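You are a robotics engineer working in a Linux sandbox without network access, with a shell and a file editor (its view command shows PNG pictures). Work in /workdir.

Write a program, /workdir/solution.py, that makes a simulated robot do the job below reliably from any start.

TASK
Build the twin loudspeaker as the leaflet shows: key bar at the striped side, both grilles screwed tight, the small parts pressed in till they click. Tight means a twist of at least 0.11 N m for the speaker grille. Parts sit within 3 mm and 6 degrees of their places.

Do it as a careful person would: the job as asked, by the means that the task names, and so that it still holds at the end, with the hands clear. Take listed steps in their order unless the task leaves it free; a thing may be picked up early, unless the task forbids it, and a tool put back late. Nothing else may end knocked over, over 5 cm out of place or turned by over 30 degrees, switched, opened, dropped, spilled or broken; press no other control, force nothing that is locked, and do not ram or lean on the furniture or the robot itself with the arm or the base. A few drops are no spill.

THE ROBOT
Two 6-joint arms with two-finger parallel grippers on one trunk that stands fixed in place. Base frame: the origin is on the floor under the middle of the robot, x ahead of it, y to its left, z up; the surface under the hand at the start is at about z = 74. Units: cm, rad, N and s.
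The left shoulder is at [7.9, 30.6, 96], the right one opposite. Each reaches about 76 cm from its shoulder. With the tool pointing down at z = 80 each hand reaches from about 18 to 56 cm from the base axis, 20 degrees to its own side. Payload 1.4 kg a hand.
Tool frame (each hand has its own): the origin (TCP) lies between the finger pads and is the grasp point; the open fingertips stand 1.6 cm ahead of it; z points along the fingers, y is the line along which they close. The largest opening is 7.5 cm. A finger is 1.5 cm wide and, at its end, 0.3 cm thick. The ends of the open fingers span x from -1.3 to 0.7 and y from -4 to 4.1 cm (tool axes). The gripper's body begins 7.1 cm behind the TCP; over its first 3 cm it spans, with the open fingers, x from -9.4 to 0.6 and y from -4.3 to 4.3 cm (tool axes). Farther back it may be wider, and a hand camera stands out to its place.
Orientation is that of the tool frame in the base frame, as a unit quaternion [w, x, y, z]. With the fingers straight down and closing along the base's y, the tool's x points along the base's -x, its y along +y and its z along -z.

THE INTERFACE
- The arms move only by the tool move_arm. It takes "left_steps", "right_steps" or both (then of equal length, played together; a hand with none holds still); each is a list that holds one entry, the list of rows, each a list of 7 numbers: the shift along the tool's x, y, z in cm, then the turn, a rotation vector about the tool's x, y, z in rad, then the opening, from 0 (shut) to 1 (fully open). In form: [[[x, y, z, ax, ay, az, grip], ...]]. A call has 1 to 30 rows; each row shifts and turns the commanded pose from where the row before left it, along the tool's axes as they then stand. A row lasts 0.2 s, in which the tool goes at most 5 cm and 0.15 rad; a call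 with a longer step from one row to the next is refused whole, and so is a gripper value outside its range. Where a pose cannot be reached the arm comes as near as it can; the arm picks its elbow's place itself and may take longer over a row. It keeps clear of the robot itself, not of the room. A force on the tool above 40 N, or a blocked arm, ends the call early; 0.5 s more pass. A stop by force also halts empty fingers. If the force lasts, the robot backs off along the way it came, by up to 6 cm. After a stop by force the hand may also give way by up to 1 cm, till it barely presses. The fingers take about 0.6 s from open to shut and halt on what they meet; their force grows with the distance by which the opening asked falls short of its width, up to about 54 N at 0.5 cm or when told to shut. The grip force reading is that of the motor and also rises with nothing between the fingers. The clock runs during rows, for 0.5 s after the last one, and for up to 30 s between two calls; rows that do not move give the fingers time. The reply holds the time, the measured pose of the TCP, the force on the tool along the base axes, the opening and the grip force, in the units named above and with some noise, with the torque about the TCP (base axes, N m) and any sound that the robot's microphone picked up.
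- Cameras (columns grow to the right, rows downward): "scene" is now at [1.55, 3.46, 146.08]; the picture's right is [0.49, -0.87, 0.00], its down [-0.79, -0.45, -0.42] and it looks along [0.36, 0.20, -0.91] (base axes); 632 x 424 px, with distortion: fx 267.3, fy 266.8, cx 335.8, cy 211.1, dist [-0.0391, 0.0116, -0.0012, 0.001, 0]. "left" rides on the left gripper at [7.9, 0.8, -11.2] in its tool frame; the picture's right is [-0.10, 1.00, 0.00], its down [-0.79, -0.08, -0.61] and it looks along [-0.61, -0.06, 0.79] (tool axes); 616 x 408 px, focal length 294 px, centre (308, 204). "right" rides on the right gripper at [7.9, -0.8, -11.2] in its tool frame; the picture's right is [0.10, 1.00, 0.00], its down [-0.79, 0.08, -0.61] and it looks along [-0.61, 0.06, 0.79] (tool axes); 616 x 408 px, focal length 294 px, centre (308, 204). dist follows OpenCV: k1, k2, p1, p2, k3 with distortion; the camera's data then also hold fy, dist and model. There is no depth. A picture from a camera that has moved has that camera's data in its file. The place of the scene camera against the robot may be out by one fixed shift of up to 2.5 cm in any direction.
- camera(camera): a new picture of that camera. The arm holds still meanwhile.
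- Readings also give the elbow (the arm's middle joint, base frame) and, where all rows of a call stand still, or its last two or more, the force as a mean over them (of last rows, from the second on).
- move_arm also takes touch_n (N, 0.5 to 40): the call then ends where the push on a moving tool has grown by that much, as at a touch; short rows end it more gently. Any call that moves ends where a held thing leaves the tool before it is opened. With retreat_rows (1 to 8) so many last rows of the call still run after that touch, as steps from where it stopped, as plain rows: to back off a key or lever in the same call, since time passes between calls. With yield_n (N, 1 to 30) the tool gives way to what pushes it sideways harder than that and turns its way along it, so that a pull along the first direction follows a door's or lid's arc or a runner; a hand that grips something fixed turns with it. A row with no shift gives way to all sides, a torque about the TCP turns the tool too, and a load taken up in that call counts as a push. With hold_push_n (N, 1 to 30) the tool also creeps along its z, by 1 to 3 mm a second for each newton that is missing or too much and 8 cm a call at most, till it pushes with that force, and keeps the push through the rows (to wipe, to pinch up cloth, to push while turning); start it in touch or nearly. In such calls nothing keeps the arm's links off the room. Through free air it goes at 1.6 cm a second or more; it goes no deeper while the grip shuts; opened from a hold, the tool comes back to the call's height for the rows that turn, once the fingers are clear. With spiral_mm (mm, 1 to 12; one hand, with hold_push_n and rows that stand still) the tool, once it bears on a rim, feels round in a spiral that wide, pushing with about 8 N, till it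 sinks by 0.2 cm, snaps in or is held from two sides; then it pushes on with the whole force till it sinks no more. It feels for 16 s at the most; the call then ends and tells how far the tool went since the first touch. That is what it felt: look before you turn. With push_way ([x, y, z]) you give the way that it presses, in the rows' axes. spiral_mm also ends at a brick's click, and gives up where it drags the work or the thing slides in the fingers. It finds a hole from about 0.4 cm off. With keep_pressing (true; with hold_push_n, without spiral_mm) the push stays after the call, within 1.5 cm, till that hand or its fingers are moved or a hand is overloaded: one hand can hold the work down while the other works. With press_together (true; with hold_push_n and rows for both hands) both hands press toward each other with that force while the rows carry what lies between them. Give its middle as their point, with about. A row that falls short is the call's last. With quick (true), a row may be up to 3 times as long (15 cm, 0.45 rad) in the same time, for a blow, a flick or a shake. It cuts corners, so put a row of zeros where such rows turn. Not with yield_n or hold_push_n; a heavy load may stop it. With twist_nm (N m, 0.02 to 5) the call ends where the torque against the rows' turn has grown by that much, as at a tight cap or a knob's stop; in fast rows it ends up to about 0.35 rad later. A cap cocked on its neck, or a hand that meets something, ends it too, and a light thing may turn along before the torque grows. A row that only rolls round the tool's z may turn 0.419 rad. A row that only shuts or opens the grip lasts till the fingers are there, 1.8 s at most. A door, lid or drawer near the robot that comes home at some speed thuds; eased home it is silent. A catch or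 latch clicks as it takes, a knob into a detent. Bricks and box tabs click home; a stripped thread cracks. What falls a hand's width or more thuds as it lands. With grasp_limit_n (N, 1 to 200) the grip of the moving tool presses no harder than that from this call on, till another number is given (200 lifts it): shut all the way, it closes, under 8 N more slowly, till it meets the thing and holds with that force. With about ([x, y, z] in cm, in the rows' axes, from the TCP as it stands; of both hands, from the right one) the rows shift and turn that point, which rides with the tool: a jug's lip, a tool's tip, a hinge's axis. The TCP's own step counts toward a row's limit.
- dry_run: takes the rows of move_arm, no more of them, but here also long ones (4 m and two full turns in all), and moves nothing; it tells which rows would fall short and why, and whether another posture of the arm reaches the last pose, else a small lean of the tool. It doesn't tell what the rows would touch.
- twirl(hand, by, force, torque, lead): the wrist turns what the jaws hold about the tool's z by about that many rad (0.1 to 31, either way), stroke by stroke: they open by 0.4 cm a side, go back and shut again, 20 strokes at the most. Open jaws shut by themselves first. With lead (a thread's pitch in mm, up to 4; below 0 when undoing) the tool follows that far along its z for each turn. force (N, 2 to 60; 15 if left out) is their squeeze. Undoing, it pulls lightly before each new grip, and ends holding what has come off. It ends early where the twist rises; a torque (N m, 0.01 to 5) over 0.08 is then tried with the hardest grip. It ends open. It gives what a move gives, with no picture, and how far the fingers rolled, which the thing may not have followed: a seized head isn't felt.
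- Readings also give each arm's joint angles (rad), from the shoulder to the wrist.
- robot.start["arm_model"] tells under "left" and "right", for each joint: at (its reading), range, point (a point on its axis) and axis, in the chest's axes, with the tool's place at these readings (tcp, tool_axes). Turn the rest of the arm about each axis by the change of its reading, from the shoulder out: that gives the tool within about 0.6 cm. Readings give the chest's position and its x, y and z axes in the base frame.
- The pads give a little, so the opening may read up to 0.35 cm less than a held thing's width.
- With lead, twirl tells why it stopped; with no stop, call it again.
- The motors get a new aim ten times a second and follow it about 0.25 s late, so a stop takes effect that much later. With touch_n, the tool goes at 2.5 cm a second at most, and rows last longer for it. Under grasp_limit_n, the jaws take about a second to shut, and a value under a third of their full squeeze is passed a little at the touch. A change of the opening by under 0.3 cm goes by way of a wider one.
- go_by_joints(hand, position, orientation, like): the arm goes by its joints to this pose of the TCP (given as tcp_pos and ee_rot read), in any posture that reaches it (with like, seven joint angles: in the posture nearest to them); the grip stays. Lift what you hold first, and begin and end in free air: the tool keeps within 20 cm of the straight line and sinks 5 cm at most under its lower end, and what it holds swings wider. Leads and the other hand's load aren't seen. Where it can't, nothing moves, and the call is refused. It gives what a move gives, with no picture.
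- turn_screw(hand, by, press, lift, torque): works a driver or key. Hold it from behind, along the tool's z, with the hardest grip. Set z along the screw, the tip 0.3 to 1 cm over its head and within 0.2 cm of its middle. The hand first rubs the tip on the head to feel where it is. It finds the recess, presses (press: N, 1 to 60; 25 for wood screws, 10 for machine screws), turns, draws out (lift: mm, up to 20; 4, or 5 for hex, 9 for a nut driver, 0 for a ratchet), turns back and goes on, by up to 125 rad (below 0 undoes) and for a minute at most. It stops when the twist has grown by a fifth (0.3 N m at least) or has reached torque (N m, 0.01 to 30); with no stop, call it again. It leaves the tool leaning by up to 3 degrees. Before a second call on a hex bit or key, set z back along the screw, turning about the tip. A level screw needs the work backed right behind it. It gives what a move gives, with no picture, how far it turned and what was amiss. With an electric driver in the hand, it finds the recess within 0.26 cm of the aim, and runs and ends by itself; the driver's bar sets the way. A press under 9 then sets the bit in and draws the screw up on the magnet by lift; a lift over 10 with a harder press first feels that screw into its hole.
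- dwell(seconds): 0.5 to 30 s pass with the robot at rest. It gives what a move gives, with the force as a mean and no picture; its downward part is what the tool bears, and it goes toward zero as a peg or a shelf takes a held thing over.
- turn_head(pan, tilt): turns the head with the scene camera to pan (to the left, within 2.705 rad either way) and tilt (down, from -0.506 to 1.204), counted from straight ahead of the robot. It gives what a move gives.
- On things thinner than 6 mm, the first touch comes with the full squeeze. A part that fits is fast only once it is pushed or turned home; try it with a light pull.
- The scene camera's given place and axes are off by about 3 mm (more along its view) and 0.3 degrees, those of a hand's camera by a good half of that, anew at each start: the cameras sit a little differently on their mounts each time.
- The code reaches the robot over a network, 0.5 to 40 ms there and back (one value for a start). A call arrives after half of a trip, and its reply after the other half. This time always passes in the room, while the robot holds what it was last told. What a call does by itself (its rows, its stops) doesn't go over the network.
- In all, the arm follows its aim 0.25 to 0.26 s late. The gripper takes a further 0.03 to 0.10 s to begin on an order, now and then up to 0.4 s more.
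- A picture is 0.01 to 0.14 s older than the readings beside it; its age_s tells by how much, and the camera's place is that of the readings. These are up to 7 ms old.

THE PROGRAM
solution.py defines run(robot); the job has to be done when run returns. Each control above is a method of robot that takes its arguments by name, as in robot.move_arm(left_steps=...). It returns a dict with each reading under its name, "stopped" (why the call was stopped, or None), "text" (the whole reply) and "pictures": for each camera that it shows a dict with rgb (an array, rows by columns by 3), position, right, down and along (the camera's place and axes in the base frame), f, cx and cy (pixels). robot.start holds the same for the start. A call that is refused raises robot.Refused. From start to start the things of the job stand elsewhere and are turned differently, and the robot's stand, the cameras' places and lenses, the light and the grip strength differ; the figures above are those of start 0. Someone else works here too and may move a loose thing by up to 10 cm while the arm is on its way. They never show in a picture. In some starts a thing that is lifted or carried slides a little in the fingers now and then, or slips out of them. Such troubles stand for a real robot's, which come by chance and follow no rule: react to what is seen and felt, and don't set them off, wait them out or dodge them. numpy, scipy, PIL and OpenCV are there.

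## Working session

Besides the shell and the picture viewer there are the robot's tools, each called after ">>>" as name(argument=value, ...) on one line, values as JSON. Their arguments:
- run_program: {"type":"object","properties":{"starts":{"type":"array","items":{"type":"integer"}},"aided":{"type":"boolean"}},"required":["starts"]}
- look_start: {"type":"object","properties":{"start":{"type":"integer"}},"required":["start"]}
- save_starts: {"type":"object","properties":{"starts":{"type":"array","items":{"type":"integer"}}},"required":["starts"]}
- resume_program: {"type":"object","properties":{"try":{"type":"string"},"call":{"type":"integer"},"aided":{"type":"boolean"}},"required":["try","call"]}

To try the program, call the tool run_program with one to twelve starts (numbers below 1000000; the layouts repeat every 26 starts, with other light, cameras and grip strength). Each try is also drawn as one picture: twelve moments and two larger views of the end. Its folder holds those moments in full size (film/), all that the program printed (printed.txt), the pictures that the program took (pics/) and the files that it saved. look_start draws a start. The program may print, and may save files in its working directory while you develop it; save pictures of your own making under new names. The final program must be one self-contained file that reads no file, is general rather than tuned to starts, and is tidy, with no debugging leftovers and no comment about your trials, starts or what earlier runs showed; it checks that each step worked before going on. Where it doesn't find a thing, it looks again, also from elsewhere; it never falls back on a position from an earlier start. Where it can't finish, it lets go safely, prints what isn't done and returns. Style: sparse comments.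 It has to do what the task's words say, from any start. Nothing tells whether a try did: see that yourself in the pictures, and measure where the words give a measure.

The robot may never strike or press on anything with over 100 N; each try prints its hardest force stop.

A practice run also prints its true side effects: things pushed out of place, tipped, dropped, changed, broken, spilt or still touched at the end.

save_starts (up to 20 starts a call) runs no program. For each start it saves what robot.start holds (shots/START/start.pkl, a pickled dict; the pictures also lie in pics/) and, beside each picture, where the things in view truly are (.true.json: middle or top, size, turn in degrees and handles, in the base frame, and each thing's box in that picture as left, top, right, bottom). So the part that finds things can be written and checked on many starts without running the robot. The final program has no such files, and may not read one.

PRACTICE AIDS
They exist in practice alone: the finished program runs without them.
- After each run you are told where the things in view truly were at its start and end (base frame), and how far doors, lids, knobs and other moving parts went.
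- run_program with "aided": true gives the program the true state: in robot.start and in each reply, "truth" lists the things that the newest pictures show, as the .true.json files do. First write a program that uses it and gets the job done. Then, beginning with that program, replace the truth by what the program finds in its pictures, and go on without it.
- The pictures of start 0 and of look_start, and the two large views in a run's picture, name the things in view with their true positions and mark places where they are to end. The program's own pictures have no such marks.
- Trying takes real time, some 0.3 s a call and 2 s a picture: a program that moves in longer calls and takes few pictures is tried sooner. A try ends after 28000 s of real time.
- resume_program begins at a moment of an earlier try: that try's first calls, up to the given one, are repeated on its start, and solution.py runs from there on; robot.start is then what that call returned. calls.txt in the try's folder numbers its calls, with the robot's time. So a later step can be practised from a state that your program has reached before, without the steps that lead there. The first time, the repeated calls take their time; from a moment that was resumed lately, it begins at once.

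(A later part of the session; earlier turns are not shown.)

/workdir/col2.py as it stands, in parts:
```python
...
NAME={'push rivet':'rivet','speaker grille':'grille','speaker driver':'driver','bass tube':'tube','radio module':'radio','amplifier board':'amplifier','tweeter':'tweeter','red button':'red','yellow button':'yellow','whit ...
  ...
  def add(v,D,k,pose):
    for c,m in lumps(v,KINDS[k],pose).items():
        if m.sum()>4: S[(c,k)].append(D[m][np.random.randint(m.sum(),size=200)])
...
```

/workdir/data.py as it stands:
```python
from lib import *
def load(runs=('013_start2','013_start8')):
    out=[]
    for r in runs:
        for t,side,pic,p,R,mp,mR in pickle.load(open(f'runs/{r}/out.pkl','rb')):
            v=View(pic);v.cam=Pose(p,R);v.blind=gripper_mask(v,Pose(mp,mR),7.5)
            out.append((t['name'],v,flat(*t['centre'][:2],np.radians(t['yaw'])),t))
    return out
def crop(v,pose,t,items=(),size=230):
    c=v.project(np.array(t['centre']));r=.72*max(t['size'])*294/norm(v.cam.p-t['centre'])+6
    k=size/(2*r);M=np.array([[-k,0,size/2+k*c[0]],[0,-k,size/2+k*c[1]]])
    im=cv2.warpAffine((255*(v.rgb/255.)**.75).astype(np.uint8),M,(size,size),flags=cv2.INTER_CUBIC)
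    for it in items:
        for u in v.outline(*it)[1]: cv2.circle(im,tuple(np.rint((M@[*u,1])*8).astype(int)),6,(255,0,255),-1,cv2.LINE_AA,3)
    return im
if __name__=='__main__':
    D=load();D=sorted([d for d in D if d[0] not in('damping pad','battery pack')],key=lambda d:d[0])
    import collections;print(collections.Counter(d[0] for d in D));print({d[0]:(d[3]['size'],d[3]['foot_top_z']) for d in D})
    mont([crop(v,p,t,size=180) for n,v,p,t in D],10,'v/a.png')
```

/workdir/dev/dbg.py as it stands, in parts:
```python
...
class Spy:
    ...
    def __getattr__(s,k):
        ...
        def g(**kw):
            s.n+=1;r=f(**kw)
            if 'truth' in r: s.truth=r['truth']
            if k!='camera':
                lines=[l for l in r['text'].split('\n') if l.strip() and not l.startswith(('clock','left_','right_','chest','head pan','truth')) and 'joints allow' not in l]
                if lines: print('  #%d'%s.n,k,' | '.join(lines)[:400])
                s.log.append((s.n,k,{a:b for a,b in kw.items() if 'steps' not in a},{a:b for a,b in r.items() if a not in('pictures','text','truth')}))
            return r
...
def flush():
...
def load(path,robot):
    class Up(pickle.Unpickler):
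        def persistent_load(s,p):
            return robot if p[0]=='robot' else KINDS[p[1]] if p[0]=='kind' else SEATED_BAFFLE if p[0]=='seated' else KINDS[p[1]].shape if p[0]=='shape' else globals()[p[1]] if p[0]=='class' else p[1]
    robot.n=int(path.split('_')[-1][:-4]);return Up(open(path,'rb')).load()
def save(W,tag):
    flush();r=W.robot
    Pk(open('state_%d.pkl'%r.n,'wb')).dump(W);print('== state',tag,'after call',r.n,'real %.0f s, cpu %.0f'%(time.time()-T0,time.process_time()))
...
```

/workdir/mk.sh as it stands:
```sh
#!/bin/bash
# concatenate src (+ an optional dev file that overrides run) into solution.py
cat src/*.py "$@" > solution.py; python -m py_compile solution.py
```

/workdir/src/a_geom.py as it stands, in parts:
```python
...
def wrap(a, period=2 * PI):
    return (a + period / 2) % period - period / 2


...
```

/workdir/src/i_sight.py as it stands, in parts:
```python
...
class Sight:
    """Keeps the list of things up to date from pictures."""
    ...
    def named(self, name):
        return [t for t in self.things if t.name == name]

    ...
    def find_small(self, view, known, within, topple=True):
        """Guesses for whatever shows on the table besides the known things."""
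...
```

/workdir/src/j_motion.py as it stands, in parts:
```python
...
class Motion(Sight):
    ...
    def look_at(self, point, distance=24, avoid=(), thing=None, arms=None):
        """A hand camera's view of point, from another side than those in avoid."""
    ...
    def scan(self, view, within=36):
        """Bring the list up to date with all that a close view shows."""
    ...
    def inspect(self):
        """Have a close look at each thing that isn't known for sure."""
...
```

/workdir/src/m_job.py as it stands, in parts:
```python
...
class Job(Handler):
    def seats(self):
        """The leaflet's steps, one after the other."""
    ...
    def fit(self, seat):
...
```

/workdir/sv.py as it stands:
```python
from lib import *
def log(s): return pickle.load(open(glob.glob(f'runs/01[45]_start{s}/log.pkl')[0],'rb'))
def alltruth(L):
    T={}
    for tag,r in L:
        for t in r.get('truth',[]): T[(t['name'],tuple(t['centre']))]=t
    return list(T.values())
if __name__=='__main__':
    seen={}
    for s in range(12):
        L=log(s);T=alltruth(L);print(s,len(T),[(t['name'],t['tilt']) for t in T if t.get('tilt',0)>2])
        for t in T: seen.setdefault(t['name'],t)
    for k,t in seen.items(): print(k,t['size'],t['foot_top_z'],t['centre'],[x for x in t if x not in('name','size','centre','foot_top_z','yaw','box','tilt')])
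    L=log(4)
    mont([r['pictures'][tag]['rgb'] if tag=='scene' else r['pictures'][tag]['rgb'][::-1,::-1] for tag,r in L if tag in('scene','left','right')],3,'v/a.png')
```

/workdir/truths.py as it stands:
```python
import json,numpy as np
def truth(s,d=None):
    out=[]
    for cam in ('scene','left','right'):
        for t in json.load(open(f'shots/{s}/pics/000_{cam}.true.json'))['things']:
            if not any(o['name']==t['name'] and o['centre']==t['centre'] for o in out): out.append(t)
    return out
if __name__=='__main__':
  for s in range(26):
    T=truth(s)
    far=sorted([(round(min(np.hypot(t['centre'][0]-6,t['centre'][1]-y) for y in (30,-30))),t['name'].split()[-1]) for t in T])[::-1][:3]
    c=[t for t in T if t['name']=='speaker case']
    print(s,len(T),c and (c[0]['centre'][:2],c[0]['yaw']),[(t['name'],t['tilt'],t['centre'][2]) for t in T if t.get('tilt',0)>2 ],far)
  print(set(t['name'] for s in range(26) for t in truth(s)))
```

```bash
cd /workdir; python - <<'E'
from truths import truth
from sv import *
from col2 import NAME
for s in range(26):
    T=truth(s)+(alltruth(log(s)) if s<12 else []);seen=set();out=[]
    for t in T:
        k=(t['name'],round(t['centre'][0]))
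        if k in seen: continue
        seen.add(k);c=np.array(t['centre']);y=30 if c[1]>0 else -30;r=np.hypot(c[0]-6,c[1]-y);b=np.degrees(np.arctan2(c[1]-y,c[0]-6));n=NAME.get(t['name'],t['name'])
        if n in('pad','battery','amplifier','radio','baffle'):
            if r>61: out.append('%s r%.0f off%.0f'%(n,r,abs(wrap(t['yaw']-b,180))))
        elif r>67 and n!='case': out.append('%s r%.1f'%(n,r))
    print(s,len(seen),out)
E
```

```text
0 18 ['pad r63 off39']
1 18 ['driver r67.0']
2 17 []
3 16 ['amplifier r65 off65', 'grille r67.0']
4 17 ['battery r68 off43', 'radio r72 off7']
5 17 ['amplifier r62 off87']
6 16 ['radio r62 off89']
7 17 ['rivet r68.9']
8 15 []
9 16 ['battery r65 off78', 'pad r65 off31', 'driver r74.3']
10 16 ['radio r67 off75']
11 17 ['driver r68.5']
12 16 ['radio r72 off40']
13 16 ['pad r61 off20', 'driver r72.3']
14 15 ['radio r61 off14']
15 16 ['pad r64 off50']
16 16 []
17 16 []
18 16 ['pad r72 off46']
19 16 ['battery r63 off90', 'driver r67.9']
20 16 []
21 16 []
22 16 ['amplifier r65 off66', 'pad r69 off58', 'radio r65 off33', 'rivet r71.5']
23 16 []
24 15 ['battery r63 off10']
25 16 ['pad r74 off8']
```

```bash
cd /workdir; cat > dev/t3.py <<'E'
Sight.find_small.__defaults__=(False,)
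def fit2(W,seat):
    for _ in range(3):
        try: return W.fit(seat)
        except Lost as e:
            t=e.args[0];print('LOST',t);spot=t.centre;t.sure=False
            W.scan(W.look_at(spot,28,[],t));W.inspect();print(W.named(seat.name))
def run(robot):
    robot=Spy(robot);W=load('/workdir/runs/018_start2/state_174.pkl',robot)
    try:
        for seat in W.seats()[3:12]:
            fit2(W,seat);save(W,seat.name)
    except Exception: traceback.print_exc()
    flush()
E
./mk.sh dev/dbg.py dev/t3.py
```

```text
(no output)
```

>>> resume_program(try="018_start2", call=174)

```text
start 2: the program ran to its end; ended at 866 s after 527 calls; force stops 1, the hardest at 40 N; side effects: none; picture: runs/019_start2/film.png
truly, at the start (base frame, cm): speaker case middle [53.0, 5.0, 76.5], turned -90.0 degrees; battery pack middle [49.7, 24.8, 74.9], turned 36.0 degrees; amplifier board middle [41.2, 11.5, 74.7], turned 88.0 degrees; damping pad middle [49.3, 33.1, 75.0], turned -110.0 degrees; damping pad middle [35.6, 50.0, 75.0], turned 114.0 degrees; baffle plate middle [36.3, 29.5, 74.7], turned -88.0 degrees; speaker driver middle [32.8, -38.4, 75.5], turned 23.0 degrees; speaker driver middle [40.9, -0.9, 75.5], turned 115.0 degrees; radio module middle [45.7, -35.0, 74.7], turned -166.0 degrees; push rivet middle [57.1, 19.6, 75.0], turned 84.0 degrees; push rivet middle [39.9, -15.6, 75.0], turned -84.0 degrees; push rivet middle [34.4, 9.7, 75.0], turned -67.0 degrees; push rivet middle [44.0, -18.9, 75.0], turned 152.0 degrees; speaker grille middle [40.8, -26.9, 74.6], turned -134.0 degrees; speaker grille middle [45.0, -52.5, 74.6], turned -105.0 degrees; tweeter middle [61.1, -34.0, 75.1], turned 28.0 degrees
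truly, at the end (base frame, cm): speaker case middle [37.4, 9.3, 76.5], turned 0.0 degrees; battery pack middle [32.6, 8.0, 75.5], turned 0.0 degrees; amplifier board middle [42.0, 8.5, 75.5], turned -10.0 degrees; damping pad middle [42.5, 13.2, 75.6], turned 180.0 degrees; damping pad middle [32.5, 13.1, 75.6], turned 0.0 degrees; baffle plate middle [39.9, 28.7, 74.7], turned -90.0 degrees; speaker driver middle [28.5, -3.1, 75.7], turned 125.0 degrees; speaker driver middle [40.6, 0.4, 75.7], turned 122.0 degrees; radio module middle [39.9, 9.4, 75.7], turned 174.0 degrees; push rivet middle [38.1, -16.6, 74.7], turned -59.0 degrees; push rivet middle [25.1, -3.4, 74.5], turned -90.0 degrees; push rivet middle [44.0, -18.9, 75.0], turned 152.0 degrees; speaker grille middle [40.8, -26.9, 74.6], turned -134.0 degrees; speaker grille middle [45.0, -52.5, 74.6], turned -105.0 degrees; tweeter middle [61.1, -34.0, 75.1], turned 28.0 degrees; bass tube middle [64.6, -44.7, 75.7], turned 121.0 degrees
st at 40 N
  set down [-0.48 -2.1  -0.8 ] [-0.34  0.04 -0.01]
  #664 move_arm stops so far: 1, the hardest at 40 N
  #665 move_arm stops so far: 1, the hardest at 40 N
fit driver at 30.0, -4.2 left pitch 10 cost 0.6 short 0.3
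  #667 move_arm stops so far: 1, the hardest at 40 N
  #668 move_arm stops so far: 1, the hardest at 40 N
  #670 move_arm stops so far: 1, the hardest at 40 N
  #671 move_arm stops so far: 1, the hardest at 40 N
  #672 move_arm stops so far: 1, the hardest at 40 N
  #673 move_arm stops so far: 1, the hardest at 40 N
  #674 move_arm stops so far: 1, the hardest at 40 N
  #675 move_arm stops so far: 1, the hardest at 40 N
  #676 move_arm stops so far: 1, the hardest at 40 N
  #677 move_arm stops so far: 1, the hardest at 40 N
  #678 move_arm stops so far: 1, the hardest at 40 N
  #680 move_arm stops so far: 1, the hardest at 40 N
  #681 move_arm stops so far: 1, the hardest at 40 N
  #682 move_arm stops so far: 1, the hardest at 40 N
  #683 move_arm stops so far: 1, the hardest at 40 N
  #684 move_arm stops so far: 1, the hardest at 40 N
  #685 move_arm stops so far: 1, the hardest at 40 N
  #686 move_arm stops so far: 1, the hardest at 40 N
  #687 move_arm stops so far: 1, the hardest at 40 N
  #689 move_arm stops so far: 1, the hardest at 40 N
  #690 move_arm stops so far: 1, the hardest at 40 N
  #691 move_arm stops so far: 1, the hardest at 40 N
  #692 move_arm stops so far: 1, the hardest at 40 N
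  #693 move_arm stops so far: 1, the hardest at 40 N
  #694 move_arm stops so far: 1, the hardest at 40 N
  #695 move_arm stops so far: 1, the hardest at 40 N
  #696 move_arm stops so far: 1, the hardest at 40 N
  grip miss [-18.8   -2.     2.02]
  #697 move_arm stops so far: 1, the hardest at 40 N
  width 0.0 of 4.4 43.1
  #698 move_arm stops so far: 1, the hardest at 40 N
  #699 move_arm stops so far: 1, the hardest at 40 N
LOST driver at 30.0, -4.2
  #700 move_arm stops so far: 1, the hardest at 40 N
[]
Traceback (most recent call last):
  File "solution.py", line 2279, in run
    fit2(W,seat);save(W,seat.name)
    ~~~~^^^^^^^^
  File "solution.py", line 2271, in fit2
    try: return W.fit(seat)
                ~~~~~^^^^^^
  File "solution.py", line 2191, in fit
    cost, grip, place, thing = min([(*self.choose(t, seat.pose, seat.short), t) for t in loose], key=lambda p: p[0])
                               ~~~^^^^^^^^^^^^^^^^^^^^^^^^^^^^^^^^^^^^^^^^^^^^^^^^^^^^^^^^^^^^^^^^^^^^^^^^^^^^^^^^^^
ValueError: min() iterable argument is empty
```

```bash
cd /workdir; sed -i "s/and 'joints allow' not in l\]/and 'joints allow' not in l and 'stops so far' not in l]/" dev/dbg.py; grep -v "move_arm stops so far" runs/019_start2/printed.txt | cut -c1-420 | head -75
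```

```text
shift amplifier at 45.8, 48.0 left pitch 10 [43.91 50.26 74.  ] tilt 0
  grip miss [ 1.22 -0.3   0.46]
  width 2.13 of 2.2 21.4
   held match 0.60 of 189 3 [-0.36 -0.    1.96] [ -0.23   0.22 -60.5 ]
  set down [-1.13 -0.49  0.07] [ 0.04 -0.2   0.15]
fit amplifier at 43.7, 49.8 left pitch 10 cost 0.4 short 0.0
  grip miss [0.09 0.22 0.58]
  width 2.16 of 2.2 20.8
   host match 0.75 of 266 1   held match 0.56 of 214 1 [0.73 0.01 1.91] [ 0.2  -0.13  0.78]
   host match 0.74 of 250 1   held match 0.56 of 214 1 [0.74 0.01 1.89] [0.25 0.39 1.19]
  miss [0.26 0.12 9.63] [0.27 0.39 0.32] 211
   lowered [ 2.08 -0.93  6.54] [-0.04 -0.12  0.08] 212
  #213 move_arm the left tool went since the first touch: [0.03, 0.0, -0.07]
   pushed [ 2.89 -1.68  3.91] [-2.28 -3.22 -0.47] 213
   host match 0.71 of 241 38   held match 0.48 of 214 8 [0.73 0.01 1.88] [-2.36 -3.36  0.38]
   seen [ 3.92 -1.85  6.68] [-2.31 -3.39 -0.47] 214
  #215 move_arm left hand out of reach, approached as far as the arm can: row 1 (row 1: the arm can't take that pose from this posture; short by 0.0 cm and 0.087 rad)
   after match 0.66 of 262 match 0.54 of 229
   left [-0.44  1.41  4.21] [-3.23  2.63 -2.16] 217
== state amplifier after call 217 real 96 s, cpu 4
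fit radio at 45.2, -34.6 right pitch 18 cost 1.0 short 0.0
  grip miss [-0.36 -0.06  0.1 ]
  width 2.1 of 2.24 21.7
   host match 0.12 of 178 5   held match 0.67 of 123 0 [0.79 0.01 2.44] [-3.24  2.97 -1.16]
   host match 0.11 of 160 0   held match 0.63 of 123 0 [0.79 0.   2.43] [-3.89  2.4  -1.2 ]
  miss [-0.47 -0.32 10.5 ] [-0.66 -0.25  0.15] 235
   host match 0.12 of 165 0   held match 0.64 of 123 0 [0.79 0.   2.42] [-4.44  2.58 -1.36]
  miss [ 0.48  1.09 13.04] [-1.2  -0.07 -0.01] 244
   host match 0.11 of 159 3   held match 0.62 of 123 0 [0.79 0.   2.42] [-5.43  3.69 -1.51]
  miss [-1.36  0.3   7.96] [-2.19  1.05 -0.17] 253
   lowered [-1.04 -0.22  0.67] [-0.21  0.3   0.12] 262
  #263 move_arm the right tool went since the first touch: [-0.01, 0.23, -0.38] | heard: snap | stopped in row 5 (right hand): it sank and bears again, or is held from two sides; the commanded pose is now the measured one
   pushed [-0.81  5.09 -4.7 ] [ 4.25 -0.72  0.94] 263
   host match 0.09 of 129 8   held match 0.65 of 120 1 [0.8 0.  2.4] [ 1.02  2.23 -0.31]
   seen [-1.22  4.99 -4.72] [ 4.27 -0.45  0.92] 264
   after match 0.13 of 164 match 0.84 of 136
   left [-1.13  2.68 -2.5 ] [ 1.77 -3.92 -4.07] 267
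== state radio after call 267 real 163 s, cpu 6
fit baffle at 34.5, 30.1 left pitch 10 cost 1.6 short 0.0
  grip miss [0.99 0.89 0.47]
  width 1.56 of 2.4 0.0
LOST baffle at 34.5, 30.0
[baffle at 35.6, 30.1]
fit baffle at 35.6, 30.1 left pitch 10 cost 1.4 short 0.0
LOST baffle at 35.6, 30.1
[baffle at 34.5, 30.0]
fit baffle at 34.5, 30.0 left pitch 10 cost 1.4 short 0.0
LOST baffle at 35.6, 30.1
[baffle at 34.5, 30.0]
== state baffle after call 311 real 234 s, cpu 17
fit rivet at 56.0, 20.4 left pitch 10 cost 0.3 short 0.3
  grip miss [-31.36   0.73  -6.31]
  width 0.01 of 1.4 0.1
LOST rivet at 56.1, 20.4
[rivet at 30.1, -3.8, rivet at 43.3, -18.3, rivet at 39.2, -15.2, rivet at 56.0, 20.4]
fit rivet at 56.0, 20.4 left pitch 10 cost 0.3 short 0.3
  grip miss [-13.88  -1.24 -30.91]
  width 0.0 of 1.4 0.0
LOST rivet at 56.1, 20.4
[rivet at 30.1, -3.8, rivet at 43.3, -18.3, rivet at 39.2, -15.2, rivet at 55.9, 20.5]
fit rivet at 55.9, 20.5 left pitch 10 cost 0.3 short 0.3
  grip miss [-22.11   2.14  -7.99]
  width 0.0 of 1.4 0.0
LOST rivet at 56.1, 20.4
[rivet at 30.1, -3.8, rivet at 43.3, -18.3, rivet at 39.2, -15.2, rivet at 55.9, 20.4]
== state rivet after call 415 real 328 s, cpu 23
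fit rivet at 55.9, 20.4 left pitch 10 cost 0.3 short 0.3
  grip miss [-11.19   2.08 -25.88]
  width 0.01 of 1.4 26.4
LOST rivet at 56.1, 20.4
[rivet at 30.1, -3.8, rivet at 43.3, -18.3, rivet at 39.2, -15.2, rivet at 56.1, 20.4]
fit rivet at 56.1, 20.4 left pitch 10 cost 0.3 short 0.3
  grip miss [-27.18  -0.08 -23.88]
  width 0.01 of 1.4 0.0
LOST rivet at 56.2, 20.4
```

```bash
cd /workdir; ls; wc -l src/*.py dev/*.py; cat mk.sh
```

```text
__pycache__
cal1.py
cal2.py
cal20.pkl
cal25.pkl
cal3.py
cal4.py
col.py
col2.py
data.py
dev
f1.py
f2.py
f3.py
fit_case.py
fit_finger.py
fit_parts.py
grid.py
k1.py
lib.py
mk.sh
mont.py
ov.py
p1.py
p2.py
pics
runs
shots
solution.py
src
start0
sv.py
t1.py
truths.py
v
zo.py
   151 src/a_geom.py
   339 src/b_track.py
    60 src/c_hand.py
   181 src/d_parts.py
    71 src/e_belief.py
   242 src/f_arm.py
    96 src/g_things.py
   171 src/h_find.py
   159 src/i_sight.py
   266 src/j_motion.py
   248 src/k_plan.py
   163 src/l_handle.py
    53 src/m_job.py
    80 dev/base0.py
    67 dev/dbg.py
    12 dev/t1.py
    14 dev/t2.py
    14 dev/t3.py
    62 dev/t_collect.py
    22 dev/t_servo.py
    17 dev/t_survey.py
  2488 total
#!/bin/bash
# concatenate src (+ an optional dev file that overrides run) into solution.py
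cat src/*.py "$@" > solution.py; python -m py_compile solution.py
```

```bash
cd /workdir; cat src/a_geom.py src/b_track.py src/c_hand.py
```

```text
import numpy as np
import cv2
from scipy import ndimage
from scipy.optimize import least_squares, linear_sum_assignment
from scipy.spatial.transform import Rotation

PI = np.pi
SIDES = {"left": -1, "right": 1}
DOWN = np.diag([-1.0, 1.0, -1.0])
UP = np.array([0.0, 0.0, 1.0])
TABLE = 74.0


# ---------------------------------------------------------------- geometry

def rx(a):
    c, s = np.cos(a), np.sin(a)
    return np.array([[1, 0, 0], [0, c, -s], [0, s, c]])


def ry(a):
    c, s = np.cos(a), np.sin(a)
    return np.array([[c, 0, s], [0, 1, 0], [-s, 0, c]])


def rz(a):
    c, s = np.cos(a), np.sin(a)
    return np.array([[c, -s, 0], [s, c, 0], [0, 0, 1]])


def rotm(v):
    return cv2.Rodrigues(np.asarray(v, float))[0]


def rotv(R):
    return Rotation.from_matrix(R).as_rotvec()


def wrap(a, period=2 * PI):
    return (a + period / 2) % period - period / 2


def norm(v, axis=-1):
    return np.linalg.norm(v, axis=axis)


def unit(v):
    v = np.asarray(v, float)
    return v / np.maximum(norm(v), 1e-9)[..., None]


def skew(v):
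    return np.array([[0, -v[2], v[1]], [v[2], 0, -v[0]], [-v[1], v[0], 0]])


class Pose:
    def __init__(self, p=(0, 0, 0), R=None):
        self.p = np.array(p, float)
        self.R = np.eye(3) if R is None else np.array(R, float)

    def __matmul__(self, o):
        return Pose(self.p + self.R @ o.p, self.R @ o.R)

    def __call__(self, pts):
        return np.asarray(pts, float) @ self.R.T + self.p

    @property
    def inv(self):
        return Pose(-self.R.T @ self.p, self.R.T)

    @property
    def yaw(self):
        return np.arctan2(self.R[1, 0] - self.R[0, 1], self.R[0, 0] + self.R[1, 1])

    @property
    def tilt(self):
        return np.arccos(np.clip(self.R[2, 2], -1, 1))

    def shifted(self, d):
        return Pose(self.p + d, self.R)

    def nudged(self, x):
        """Shift by x[:3] and turn by x[3:] about its own origin, both in the parent's axes."""
        return Pose(self.p + x[:3], rotm(x[3:]) @ self.R)

    def minus(self, o):
        return np.r_[self.p - o.p, rotv(self.R @ o.R.T)]


def flat(x, y, yaw=0.0, z=TABLE):
    return Pose([x, y, z], rz(yaw))


# ---------------------------------------------------------------- kinematics

Q_LO = np.array([-2.583, -1.536, 0.035, -1.536, 0.035, -2.059])
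Q_HI = np.array([3.019, 2.059, 3.054, 1.536, 3.107, 2.059])
WRIST_TCP = np.array([4.4, 0.0, 16.63])
UPPER, FORE, BEND = 26.4, np.hypot(6, 24.5), np.arctan2(6, 24.5)


def shoulder(side):
    return np.array([6.0, -30.0 * SIDES[side], 96.0])


def chain(side, q):
    """Joint points, joint axes and the tool's pose."""
    s = SIDES[side]
    A = rz(s * q[0])
    p1 = shoulder(side)
    p2 = p1 + 2 * A[:, 0]
    p3 = p2 + UPPER * (A @ ry(q[1]))[:, 2]
    p4 = p3 + A @ ry(q[1] + q[2]) @ [-6, 0, 24.5]
    B = A @ ry(q[1] + q[2] + q[3])
    w = p4 + 7.4 * B[:, 2]
    R = B @ rx(s * (q[4] - PI / 2)) @ rz(s * q[5])
    axes = [s * UP, A[:, 1], A[:, 1], A[:, 1], s * B[:, 0], s * R[:, 2]]
    return np.array([p1, p2, p3, p4, w, w]), np.array(axes), Pose(w + R @ WRIST_TCP, R)


def fk(side, q):
    return chain(side, q)[2]


def jacobian(side, q):
    pts, axes, tool = chain(side, q)
    return np.vstack([np.cross(axes, tool.p - pts).T, axes.T])


def ik(side, pose):
    s = SIDES[side]
    w = pose.p - pose.R @ WRIST_TCP - shoulder(side)
    a = np.arctan2(w[1], w[0])
    M = rz(-a) @ pose.R
    pitch = np.arctan2(M[0, 2], M[2, 2]) % (2 * PI)
    r, z = np.hypot(w[0], w[1]) - 2 - 7.4 * np.sin(pitch), w[2] - 7.4 * np.cos(pitch)
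    c = (r * r + z * z - UPPER ** 2 - FORE ** 2) / (2 * UPPER * FORE)
    if abs(c) > 1:
        return None
    e = np.arccos(c)
    q2 = np.arctan2(r, z) - np.arctan2(FORE * np.sin(e), UPPER + FORE * c)
    return np.array([s * a, q2, e + BEND, pitch - q2 - e - BEND,
                     PI / 2 + s * np.arcsin(np.clip(-M[1, 2], -1, 1)), s * np.arctan2(M[1, 0], M[1, 1])])


def cam_mount(side):
    s = SIDES[side]
    along = unit([-0.609, 0.06 * s, 0.791])
    right = np.array([0.0975 * s, 0.995, 0.0])
    right = unit(right - along * (along @ right))
    return Pose([7.92, -0.75 * s, -11.22], np.c_[right, np.cross(along, right), along])


# ---------------------------------------------------------------- shapes and edge tracking

ANY, LIGHT, DARK, TEAL, RED, BLUE, GREEN, YELLOW, GREY = range(9)
CUES = unit([(0, 0, 0), (1, 1, 1), (-1, -1, -1), (-1, 0.35, 0.65), (1, -0.6, -0.4), (-0.7, -0.3, 1),
             (-0.8, 1, -0.2), (0.6, 0.4, -1), (1, -0.5, -0.5)])


def circle(x, y, r, z, n=16):
    a = np.arange(n) * 2 * PI / n
    return np.c_[x + r * np.cos(a), y + r * np.sin(a), np.full(n, z)]


class Shape:
    """Solids that hide things and sampled edges, in a part's own frame.

    Seen from above, an edge has the part's material on its left. Its cues tell how that side differs
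    from the other: one for when both faces at the edge show, one for when it is an outline."""

    def __init__(self, gap=0.25):
        self.gap = gap
        self.boxes, self.drums, self.cones, self.lumps = [], [], [], []
        self.E = np.zeros((0, 11))
        self.pen(1).paint(None)

    def paint(self, colour):
        self.colour = colour
        return self

    def lump(self, P):
        if self.colour:
            self.lumps.append((np.array(P, float), self.colour))
        return self

    def pen(self, weight, crease=ANY, outline=None, under=False, rounded=0.0):
        self.ink = [weight, crease, crease if outline is None else outline, -1 if under else 1, rounded]
        return self

    def add(self, P, T):
        self.E = np.r_[self.E, np.c_[P, T, np.tile(self.ink, (len(P), 1))]]
        return self

    def line(self, a, b, trim=0.06):
        a, b = np.array(a, float), np.array(b, float)
        d, t = norm(b - a) - 2 * trim, unit(b - a)
        n = max(1, int(round(d / self.gap)))
        return self.add(a + t * (trim + (np.arange(n)[:, None] + 0.5) * d / n), np.tile(t, (n, 1)))

    def rect(self, x, y, hx, hy, z, trim=0.06, hole=False):
        xy = [(x - hx, y - hy), (x + hx, y - hy), (x + hx, y + hy), (x - hx, y + hy)][::-1 if hole else 1]
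        for a, b in zip(xy, xy[1:] + xy[:1]):
            self.line([*a, z], [*b, z], trim)
        return self

    def uprights(self, x, y, hx, hy, z0, z1):
        for a, b in ((1, 1), (1, -1), (-1, 1), (-1, -1)):
            self.line([x + a * hx, y + b * hy, z0], [x + a * hx, y + b * hy, z1])
        return self

    def ring(self, x, y, r, z, hole=False):
        n = max(12, int(round(2 * PI * r / self.gap)))
        a = (np.arange(n) + 0.5) * 2 * PI / n
        return self.add(np.c_[x + r * np.cos(a), y + r * np.sin(a), np.full(n, z)],
                        np.c_[-np.sin(a), np.cos(a), np.zeros(n)] * (-1 if hole else 1))

    def flank(self, x, y, r0, z0, r1, z1):
        self.cones.append((x, y, r0, z0, r1, z1, self.ink))
        return self

    def box(self, x, y, hx, hy, z0, z1, holes=()):
        self.boxes.append((np.array([x - hx, y - hy, z0]), np.array([x + hx, y + hy, z1]), holes))
        return self.lump([(x + a, y + b, z) for a in (-hx, hx) for b in (-hy, hy) for z in (z0, z1)])

    def drum(self, x, y, r, z0, z1, bore=0.0):
        self.drums.append((x, y, r, z0, z1, bore))
        return self.lump(np.r_[circle(x, y, r, z0), circle(x, y, r, z1)])

    def turned(self, r, z0, z1, side, top=LIGHT, rounded=0.0):
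        """A cylinder about the z axis with its edges."""
        self.drum(0, 0, r - 0.1 * rounded, z0, z1 - 0.3 * rounded)
        self.pen(1, top, top if side == ANY else side, rounded=rounded).ring(0, 0, r, z1)
        weight = 0.5 if side == ANY else 1
        return self.pen(weight, ANY, side, True).ring(0, 0, r, z0).pen(weight, side).flank(0, 0, r, z0, r, z1 - rounded)

    def block(self, hx, hy, z0, z1, side, rounded=0.0):
        cut, trim = 0.3 * rounded, rounded + 0.06
        self.box(0, 0, hx - cut, hy - cut, z0 + cut, z1 - cut)
        self.pen(1, LIGHT, LIGHT if side == ANY else side, rounded=rounded).rect(0, 0, hx, hy, z1, trim)
        return self.pen(0.5 if side == ANY else 1, ANY, side, True, rounded).rect(0, 0, hx, hy, z0, trim)

    def distance(self, P):
        """How far each point is from the nearest solid; below zero inside it."""
        out = np.full(len(P), np.inf)
        for lo, hi, _ in self.boxes:
            d = np.maximum(lo - P, P - hi)
            out = np.minimum(out, norm(np.maximum(d, 0)) + np.minimum(d.max(1), 0))
        for x, y, r, z0, z1, bore in self.drums:
            s = np.hypot(P[:, 0] - x, P[:, 1] - y)
            a, b = np.maximum(s - r, bore - s if bore else -r), np.maximum(z0 - P[:, 2], P[:, 2] - z1)
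            out = np.minimum(out, np.hypot(np.maximum(a, 0), np.maximum(b, 0)) + np.minimum(np.maximum(a, b), 0))
        return out

    def edges(self, eye):
        """Points, tangents, weights and cues of all samples, with the outlines of round bodies seen from eye."""
        rows = [self.E]
        for x, y, r0, z0, r1, z1, ink in self.cones:
            d = np.hypot(eye[0] - x, eye[1] - y)
            c = (r0 * (z1 - z0) + (r1 - r0) * (eye[2] - z0)) / max(d * (z1 - z0), 1e-6)
            if abs(c) < 0.95:
                n = max(2, int(round(np.hypot(z1 - z0, r1 - r0) / self.gap)))
                u = ((np.arange(n) + 0.5) / n)[:, None]
                for s in (1, -1):
                    a = np.arctan2(eye[1] - y, eye[0] - x) + s * np.arccos(c)
                    lo = np.array([x + r0 * np.cos(a), y + r0 * np.sin(a), z0])
                    hi = np.array([x + r1 * np.cos(a), y + r1 * np.sin(a), z1])
                    rows.append(np.c_[lo + u * (hi - lo), np.tile([*(s * unit(hi - lo)), *ink], (n, 1))])
        E = np.concatenate(rows)
        P, T = E[:, :3], E[:, 3:6]
        above = np.where((eye[2] > P[:, 2]) | (T[:, 2] != 0), 1, -1)
        out = np.cross(T, UP)
        crease = ((out * (eye - P)).sum(1) > 0.3) & (above == E[:, 9])
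        corner, graze = out + E[:, 9:10] * UP, unit(np.cross(T, eye - P))
        bulge = np.where(crease[:, None], corner * 0.707, graze * np.sign((graze * corner).sum(1))[:, None])
        return (P + E[:, 10:] * (bulge - corner), T * above[:, None], E[:, 6] * np.where(crease & (E[:, 10] > 0.06), 0.3, 1),
                np.where(crease, E[:, 7], E[:, 8]).astype(int))

    def hides(self, P, eye, grow=-0.012):
        """Which of the points P lie behind a solid, seen from eye."""
        D = eye - P
        D = np.where(np.abs(D) < 1e-9, 1e-9, D)
        out = np.zeros(len(P), bool)

        def inside(t, x, y, r):
            return np.hypot(P[:, 0] + t * D[:, 0] - x, P[:, 1] + t * D[:, 1] - y) < r

        for lo, hi, holes in self.boxes:
            a, b = (lo - grow - P) / D, (hi + grow - P) / D
            t0, t1 = np.maximum(np.minimum(a, b).max(1), 0), np.minimum(np.maximum(a, b).min(1), 1)
            hit = t0 < t1
            for x, y, r in holes:
                hit &= ~(inside(t0, x, y, r - grow) & inside(t1, x, y, r - grow))
            out |= hit
        dd = D[:, 0] ** 2 + D[:, 1] ** 2
        for x, y, r, z0, z1, bore in self.drums:
            ox, oy = P[:, 0] - x, P[:, 1] - y
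            mid = -(ox * D[:, 0] + oy * D[:, 1]) / dd
            half = np.sqrt(np.maximum(mid ** 2 - (ox ** 2 + oy ** 2 - (r + grow) ** 2) / dd, 0))
            a, b = (z0 - grow - P[:, 2]) / D[:, 2], (z1 + grow - P[:, 2]) / D[:, 2]
            t0 = np.maximum(np.maximum(mid - half, np.minimum(a, b)), 0)
            t1 = np.minimum(np.minimum(mid + half, np.maximum(a, b)), 1)
            hit = t0 < t1
            if bore:
                hit &= ~(inside(t0, x, y, bore - grow) & inside(t1, x, y, bore - grow))
            out |= hit
        return out


class View:
    """A picture, its lens, and the camera's pose as far as it is known."""

    def __init__(self, pic):
        self.rgb = np.ascontiguousarray(pic["rgb"])
        self.h, self.w = self.rgb.shape[:2]
        self.f = np.array([pic["f"], pic.get("fy", pic["f"])], float)
        self.c = np.array([pic["cx"], pic["cy"]], float) - 0.5
        self.dist = np.array(pic["dist"], float) if "dist" in pic else None
        U, _, V = np.linalg.svd(np.c_[pic["right"], pic["down"], pic["along"]])
        self.told = Pose(pic["position"], U @ V)
        self.cam = self.told
        self.blind = np.zeros((self.h, self.w), bool)
        self.soft = cv2.GaussianBlur(self.rgb.astype(np.float32), (0, 0), 0.6)
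        self.tone = 110 * np.log(1 + self.soft / 40)
        self.slope = self.owner = self.errors = self.colours = None

    def lens(self, Q):
        x = Q[..., :2] / np.maximum(Q[..., 2:], 0.5)
        if self.dist is not None:
            k1, k2, p1, p2, k3 = self.dist
            r = np.minimum((x ** 2).sum(-1), 3.0)
            a, b = x[..., 0], x[..., 1]
            g = 1 + r * (k1 + r * (k2 + r * k3))
            x = np.stack([a * g + 2 * p1 * a * b + p2 * (r + 2 * a * a),
                          b * g + p1 * (r + 2 * b * b) + 2 * p2 * a * b], -1)
        return x * self.f + self.c

    def project(self, P):
        return self.lens(self.cam.inv(P))

    def ray(self, uv):
        x = (np.asarray(uv, float) - self.c) / self.f
        one = np.ones(x.shape[:-1] + (1,))
        y = x
        for _ in range(0 if self.dist is None else 6):
            y = y + x - (self.lens(np.concatenate([y, one], -1)) - self.c) / self.f
        return np.concatenate([y, one], -1) @ self.cam.R.T

    def at_height(self, uv, z):
        d = self.ray(uv)
        return self.cam.p + d * ((z - self.cam.p[2]) / np.minimum(d[..., 2:], -1e-3))

    def clear(self, uv, border=3):
        u, v = uv[..., 0], uv[..., 1]
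        ok = (u > border) & (u < self.w - 1 - border) & (v > border) & (v < self.h - 1 - border)
        return ok & ~self.blind[np.clip(np.rint(v), 0, self.h - 1).astype(int),
                                np.clip(np.rint(u), 0, self.w - 1).astype(int)]

    def sample(self, uv, img=None):
        uv = np.asarray(uv, np.float32)
        flat_uv = uv.reshape(-1, 2)
        pad = np.zeros((-len(flat_uv) % 512, 2), np.float32)
        grid = np.r_[flat_uv, pad].reshape(-1, 512, 2)
        img = self.tone if img is None else img
        out = cv2.remap(img, grid, None, cv2.INTER_LINEAR, borderMode=cv2.BORDER_REPLICATE)
        return out.reshape(-1, *img.shape[2:])[:len(flat_uv)].reshape(*uv.shape[:-1], *img.shape[2:])

    def outline(self, shape, pose, others=()):
        """The visible edge samples of a shape: points, pixels, inward pixel normals, weights and cues."""
        eye = pose.inv(self.cam.p)
        P, T, W, C = shape.edges(eye)
        Q = self.cam.inv(pose(P))
        uv = self.lens(Q)
        k = np.flatnonzero(self.clear(uv) & (Q[:, 2] > 3))
        k = k[~shape.hides(P[k], eye)]
        for other, at, grow in others:
            k = k[~other.hides(at.inv(pose(P[k])), at.inv(self.cam.p), grow)]
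        t = (self.project(pose(P[k] + 0.01 * T[k])) - uv[k]) * 100 * shape.gap
        return P[k], uv[k], unit(t)[:, ::-1] * [1, -1], W[k] * np.minimum(norm(t) / 3, 1), C[k]

    def snap(self, uv, n, cue, reach):
        """Offset to the likeliest edge near each sample, and its strength."""
        s = np.arange(-reach - 1, reach + 1.25, 0.5)
        t = n[:, ::-1] * [1, -1]
        pts = uv[:, None, None] + s[None, :, None, None] * n[:, None, None] \
            + np.array([-1.0, 0, 1.0])[None, None, :, None] * t[:, None, None]
        prof = self.sample(pts, self.soft).mean(2)
        step = (prof[:, 2:] - prof[:, :-2]) / np.sqrt(3)
        gain = 110 / (40 + prof[:, 1:-1])

        def strength(step):
            return np.where(cue[:, None] == ANY, norm(step), (step * CUES[cue][:, None]).sum(2))

        g = strength(step * gain)
        ok = self.clear(pts[:, 1:-1, 1], 1)
        mid = g[:, 1:-1]
        peak = (mid >= g[:, :-2]) & (mid > g[:, 2:]) & (mid > 0) & ok[:, :-2] & ok[:, 2:]
        score = peak * mid / (np.abs(mid) + 8) * np.exp(-0.7 * (s[2:-2] / reach) ** 2)
        i, j = np.arange(len(uv)), score.argmax(1) + 1
        found, g = score.max(1) > 0, strength(step * gain[i, j][:, None])
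        j = np.clip(j - 1 + np.argmax([g[i, j - 1], g[i, j], g[i, j + 1]], 0), 1, g.shape[1] - 2)
        a, b, c = g[i, j - 1], g[i, j], g[i, j + 1]
        return found * (s[j + 1] + np.clip(0.25 * (a - c) / np.minimum(a - 2 * b + c, -1e-6), -0.5, 0.5)), b * found

    def shift_scores(self, uv, n, w, cue, reach):
        """How well the samples lie on edges, for every picture shift up to reach."""
        r = int(min(reach, 79))
        if self.slope is None:
            self.slope = [np.pad(cv2.Sobel(self.tone, cv2.CV_32F, i, 1 - i, scale=0.125 / 3 ** 0.5)
                                 * ~self.blind[..., None], ((80, 80), (80, 80), (0, 0))) for i in (1, 0)]
        px = np.rint(uv).astype(int) + 80
        lo, hi = px.min(0) - r, px.max(0) + r + 1
        gx, gy = (g[lo[1]:hi[1], lo[0]:hi[0]] for g in self.slope)
        way = np.rint(np.arctan2(n[:, 1], n[:, 0]) / (PI / 8)).astype(int) % np.where(cue == ANY, 8, 16)
        total = np.zeros((2 * r + 1, 2 * r + 1), np.float32)
        for c in set(cue):
            ax, ay = (gx, gy) if c == ANY else (g @ CUES[c].astype(np.float32) for g in (gx, gy))
            for k in set(way[cue == c]):
                co, si = float(np.cos(k * PI / 8)), float(np.sin(k * PI / 8))
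                across, along = ax * co + ay * si, ay * co - ax * si
                g = (across ** 2 - along ** 2).sum(2) if c == ANY else across * np.abs(across) - along ** 2
                g = np.maximum(g, 0)
                g = cv2.GaussianBlur(g / (g + 6), (0, 0), 0.8)
                pick = (cue == c) & (way == k)
                for (u, v), wk in zip(px[pick] - lo, w[pick]):
                    total += wk * g[v - r:v + r + 1, u - r:u + r + 1]
        return total / max(w.sum(), 1e-6)


class Fit:
    def __init__(self, pose, info, match, count):
        self.pose, self.info, self.match, self.count = pose, info, match, count

    def __repr__(self):
        return "match %.2f of %d" % (self.match, self.count)


def prior_info(sigma):
    return np.diag(1 / np.asarray(sigma, float) ** 2)


def track(view, shape, start, info, others=(), reaches=(5, 3, 2, 1.5, 1.5), mean=None):
    """Refine a shape's pose in a view; info is the prior's information about mean."""
    pose, mean = start, mean or start
    H, match, total = np.zeros((6, 6)), 0.0, 0.0
    for reach in reaches:
        P, uv, n, w, cue = view.outline(shape, pose, others)
        if len(P) < 6:
            return Fit(pose, np.zeros((6, 6)), 0.0, 0)
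        d, g = view.snap(uv, n, cue, reach)
        goal = ((uv + d[:, None] * n) * n).sum(1)
        sure = g * g / (g * g + 25)
        X = pose(P)
        dn = np.stack([((view.project(X + e * 0.01) - uv) * n).sum(1) * 100 for e in np.eye(3)], 1)
        J = np.c_[dn, np.cross(X - pose.p, dn)]
        scale = min(1.0, 60 / w.sum()) / 0.5 ** 2
        for width in (reach, 0.7 * reach, 0.5 * reach):
            r = goal - (view.project(pose(P)) * n).sum(1)
            k = scale * w * sure / (1 + (r / max(width, 0.6)) ** 2) ** 2
            H = J.T @ (J * k[:, None])
            pose = pose.nudged(np.linalg.solve(H + info, J.T @ (k * r) + info @ mean.minus(pose)))
        r = goal - (view.project(pose(P)) * n).sum(1)
        total = w.sum()
        match = (w * g * g / (g * g + 4) * np.exp(-(r / 0.9) ** 2)).sum() / total
    return Fit(pose, H, match, total)


def seek(view, shape, start, info, reach, others=(), turns=(0.0,), reaches=(5, 4, 3, 2, 1.5, 1.5), tries=3):
    """Like track, after a coarse search over picture shifts and turns about the vertical."""
    found = []
    for a in turns:
        pose = start.nudged([0, 0, 0, 0, 0, a])
        P, uv, n, w, cue = view.outline(shape, pose, others)
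        if len(P) < 6:
            continue
        k = slice(None, None, max(1, len(P) // 300))
        score = view.shift_scores(uv[k], n[k], w[k], cue[k], reach)
        peaks = np.argwhere(score == ndimage.maximum_filter(score, 5))
        for v, u in peaks[np.argsort(-score[tuple(peaks.T)])[:tries]]:
            found.append((score[v, u], pose, pose(P).mean(0), np.array([u, v]) - len(score) // 2))
    best = Fit(start, np.zeros((6, 6)), 0.0, 0)
    for _, pose, mid, shift in sorted(found, key=lambda f: -f[0])[:tries]:
        at = view.project(mid)
        G = np.stack([(view.project(mid + e * 0.01) - at) * 100 for e in np.eye(3)], 1)
        J = np.c_[G, -G @ skew(mid - pose.p)]
        pose = pose.nudged(np.linalg.solve(J.T @ J + info, J.T @ shift))
        fit = track(view, shape, pose, info, others, reaches, start)
        if fit.match > best.match:
            best = fit
    return best


# ---------------------------------------------------------------- the hand

OPEN = 7.5
TIP = 1.58


def finger_shape(width):
    """The outlines of both fingers as their own camera sees them."""
    S = Shape(0.14).pen(1, DARK)
    outer = [(0.593, 0.31, 1.4), (0.593, 0.782, -1.2), (0.593, 2.041, -4.2)]
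    inner = [(-4.483, 0.189, -3), (-2.554, 0.088, -0.6), (-1.704, 0.046, 0.4), (-0.777, 0.013, 1.2)]
    for s in (1, -1):
        for line in (outer, inner, [(0.593, 0.24, 1.503), (0.593, 0.02, 1.503)]):
            P = ((np.array(line) + [0, width / 2, 0]) * [1, s, 1])[::-s]
            for a, b in zip(P, P[1:]):
                S.line(a, b, 0.01)
    return S


def gripper_mask(view, mount, width):
    """The pixels of a hand camera that its own gripper covers."""
    mask = np.zeros((view.h, view.w), np.uint8)
    mask[284:] = 1
    tip = [(0.6, 0, 1.5), (0.6, 0.28, 1.5), (-0.4, 0, 1.55), (-0.4, 0.28, 1.55)]
    mid = [(0.6, 0.1, -1.2), (0.6, 0.78, -1.2), (-1.68, 0.05, 0.4), (-3.05, 0.12, -1.2)]
    root = [(0.6, 2.3, -4.8), (0.6, 2.65, -5.5), (0.6, 2.65, -7), (0.6, 0.3, -5.5), (-6.6, 0.3, -5.5)]
    for s in (1, -1):
        for part in (tip + mid, mid + root):
            pts = (np.array(part) + [0, width / 2, 0]) * [1, s, 1]
            cv2.fillConvexPoly(mask, cv2.convexHull(np.rint(view.lens(mount.inv(pts))).astype(np.int32)), 1)
    return cv2.dilate(mask, np.ones((3, 3), np.uint8)) > 0


def finger_surface():
    pts = []
    for z in (TIP, 1.25, 0.85, 0.4, -0.1, -0.7, -1.4, -2.1, -2.9, -3.8, -4.8, -6):
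        back = np.interp(z, [-7, -5.5, 0.4, 1.2, TIP], [-7.2, -6.6, -1.7, -0.8, -0.45])
        thick = np.interp(z, [-5.5, -1.2, TIP], [2.6, 0.78, 0.28])
        xs = np.linspace(back, 0.6, int(min(2.5 + (0.6 - back) / 0.8, 6)))
        pts += [(x, thick, z) for x in xs] + [(x, 0, z) for x in (back, 0.6)]
    return np.array(pts)


FINGER = finger_surface()


def finger_points(width):
    one = FINGER + [0, width / 2, 0]
    return np.r_[one, one * [1, -1, 1]]


def body_points(side):
    """Points of the gripper's body, wrist and camera, and how much room each needs around it."""
    body = [(x, y, -7.1) for x in (-9.4, -7, -4.5, -2, 0.7) for y in (-5.5, -3.3, -1.1, 1.1, 3.3, 5.5)]
    body += [(x, y, -10.2) for x in (-9.4, 0.7) for y in (-5.5, 0, 5.5)]
    wrist = [(-4.4, 0, z) for z in (-14, -18, -22, -26)]
    lens = cam_mount(side)([(x, y, z) for x in (-1.2, 1.2) for y in (-1.2, 1.2) for z in (-2.4, 0)])
    return np.r_[body, wrist, lens, [(2, 0, -13), (5, 0, -12.6)]], np.r_[[0.5] * 36, [5] * 4, [0.1] * 8, 1.2, 1.2]
```

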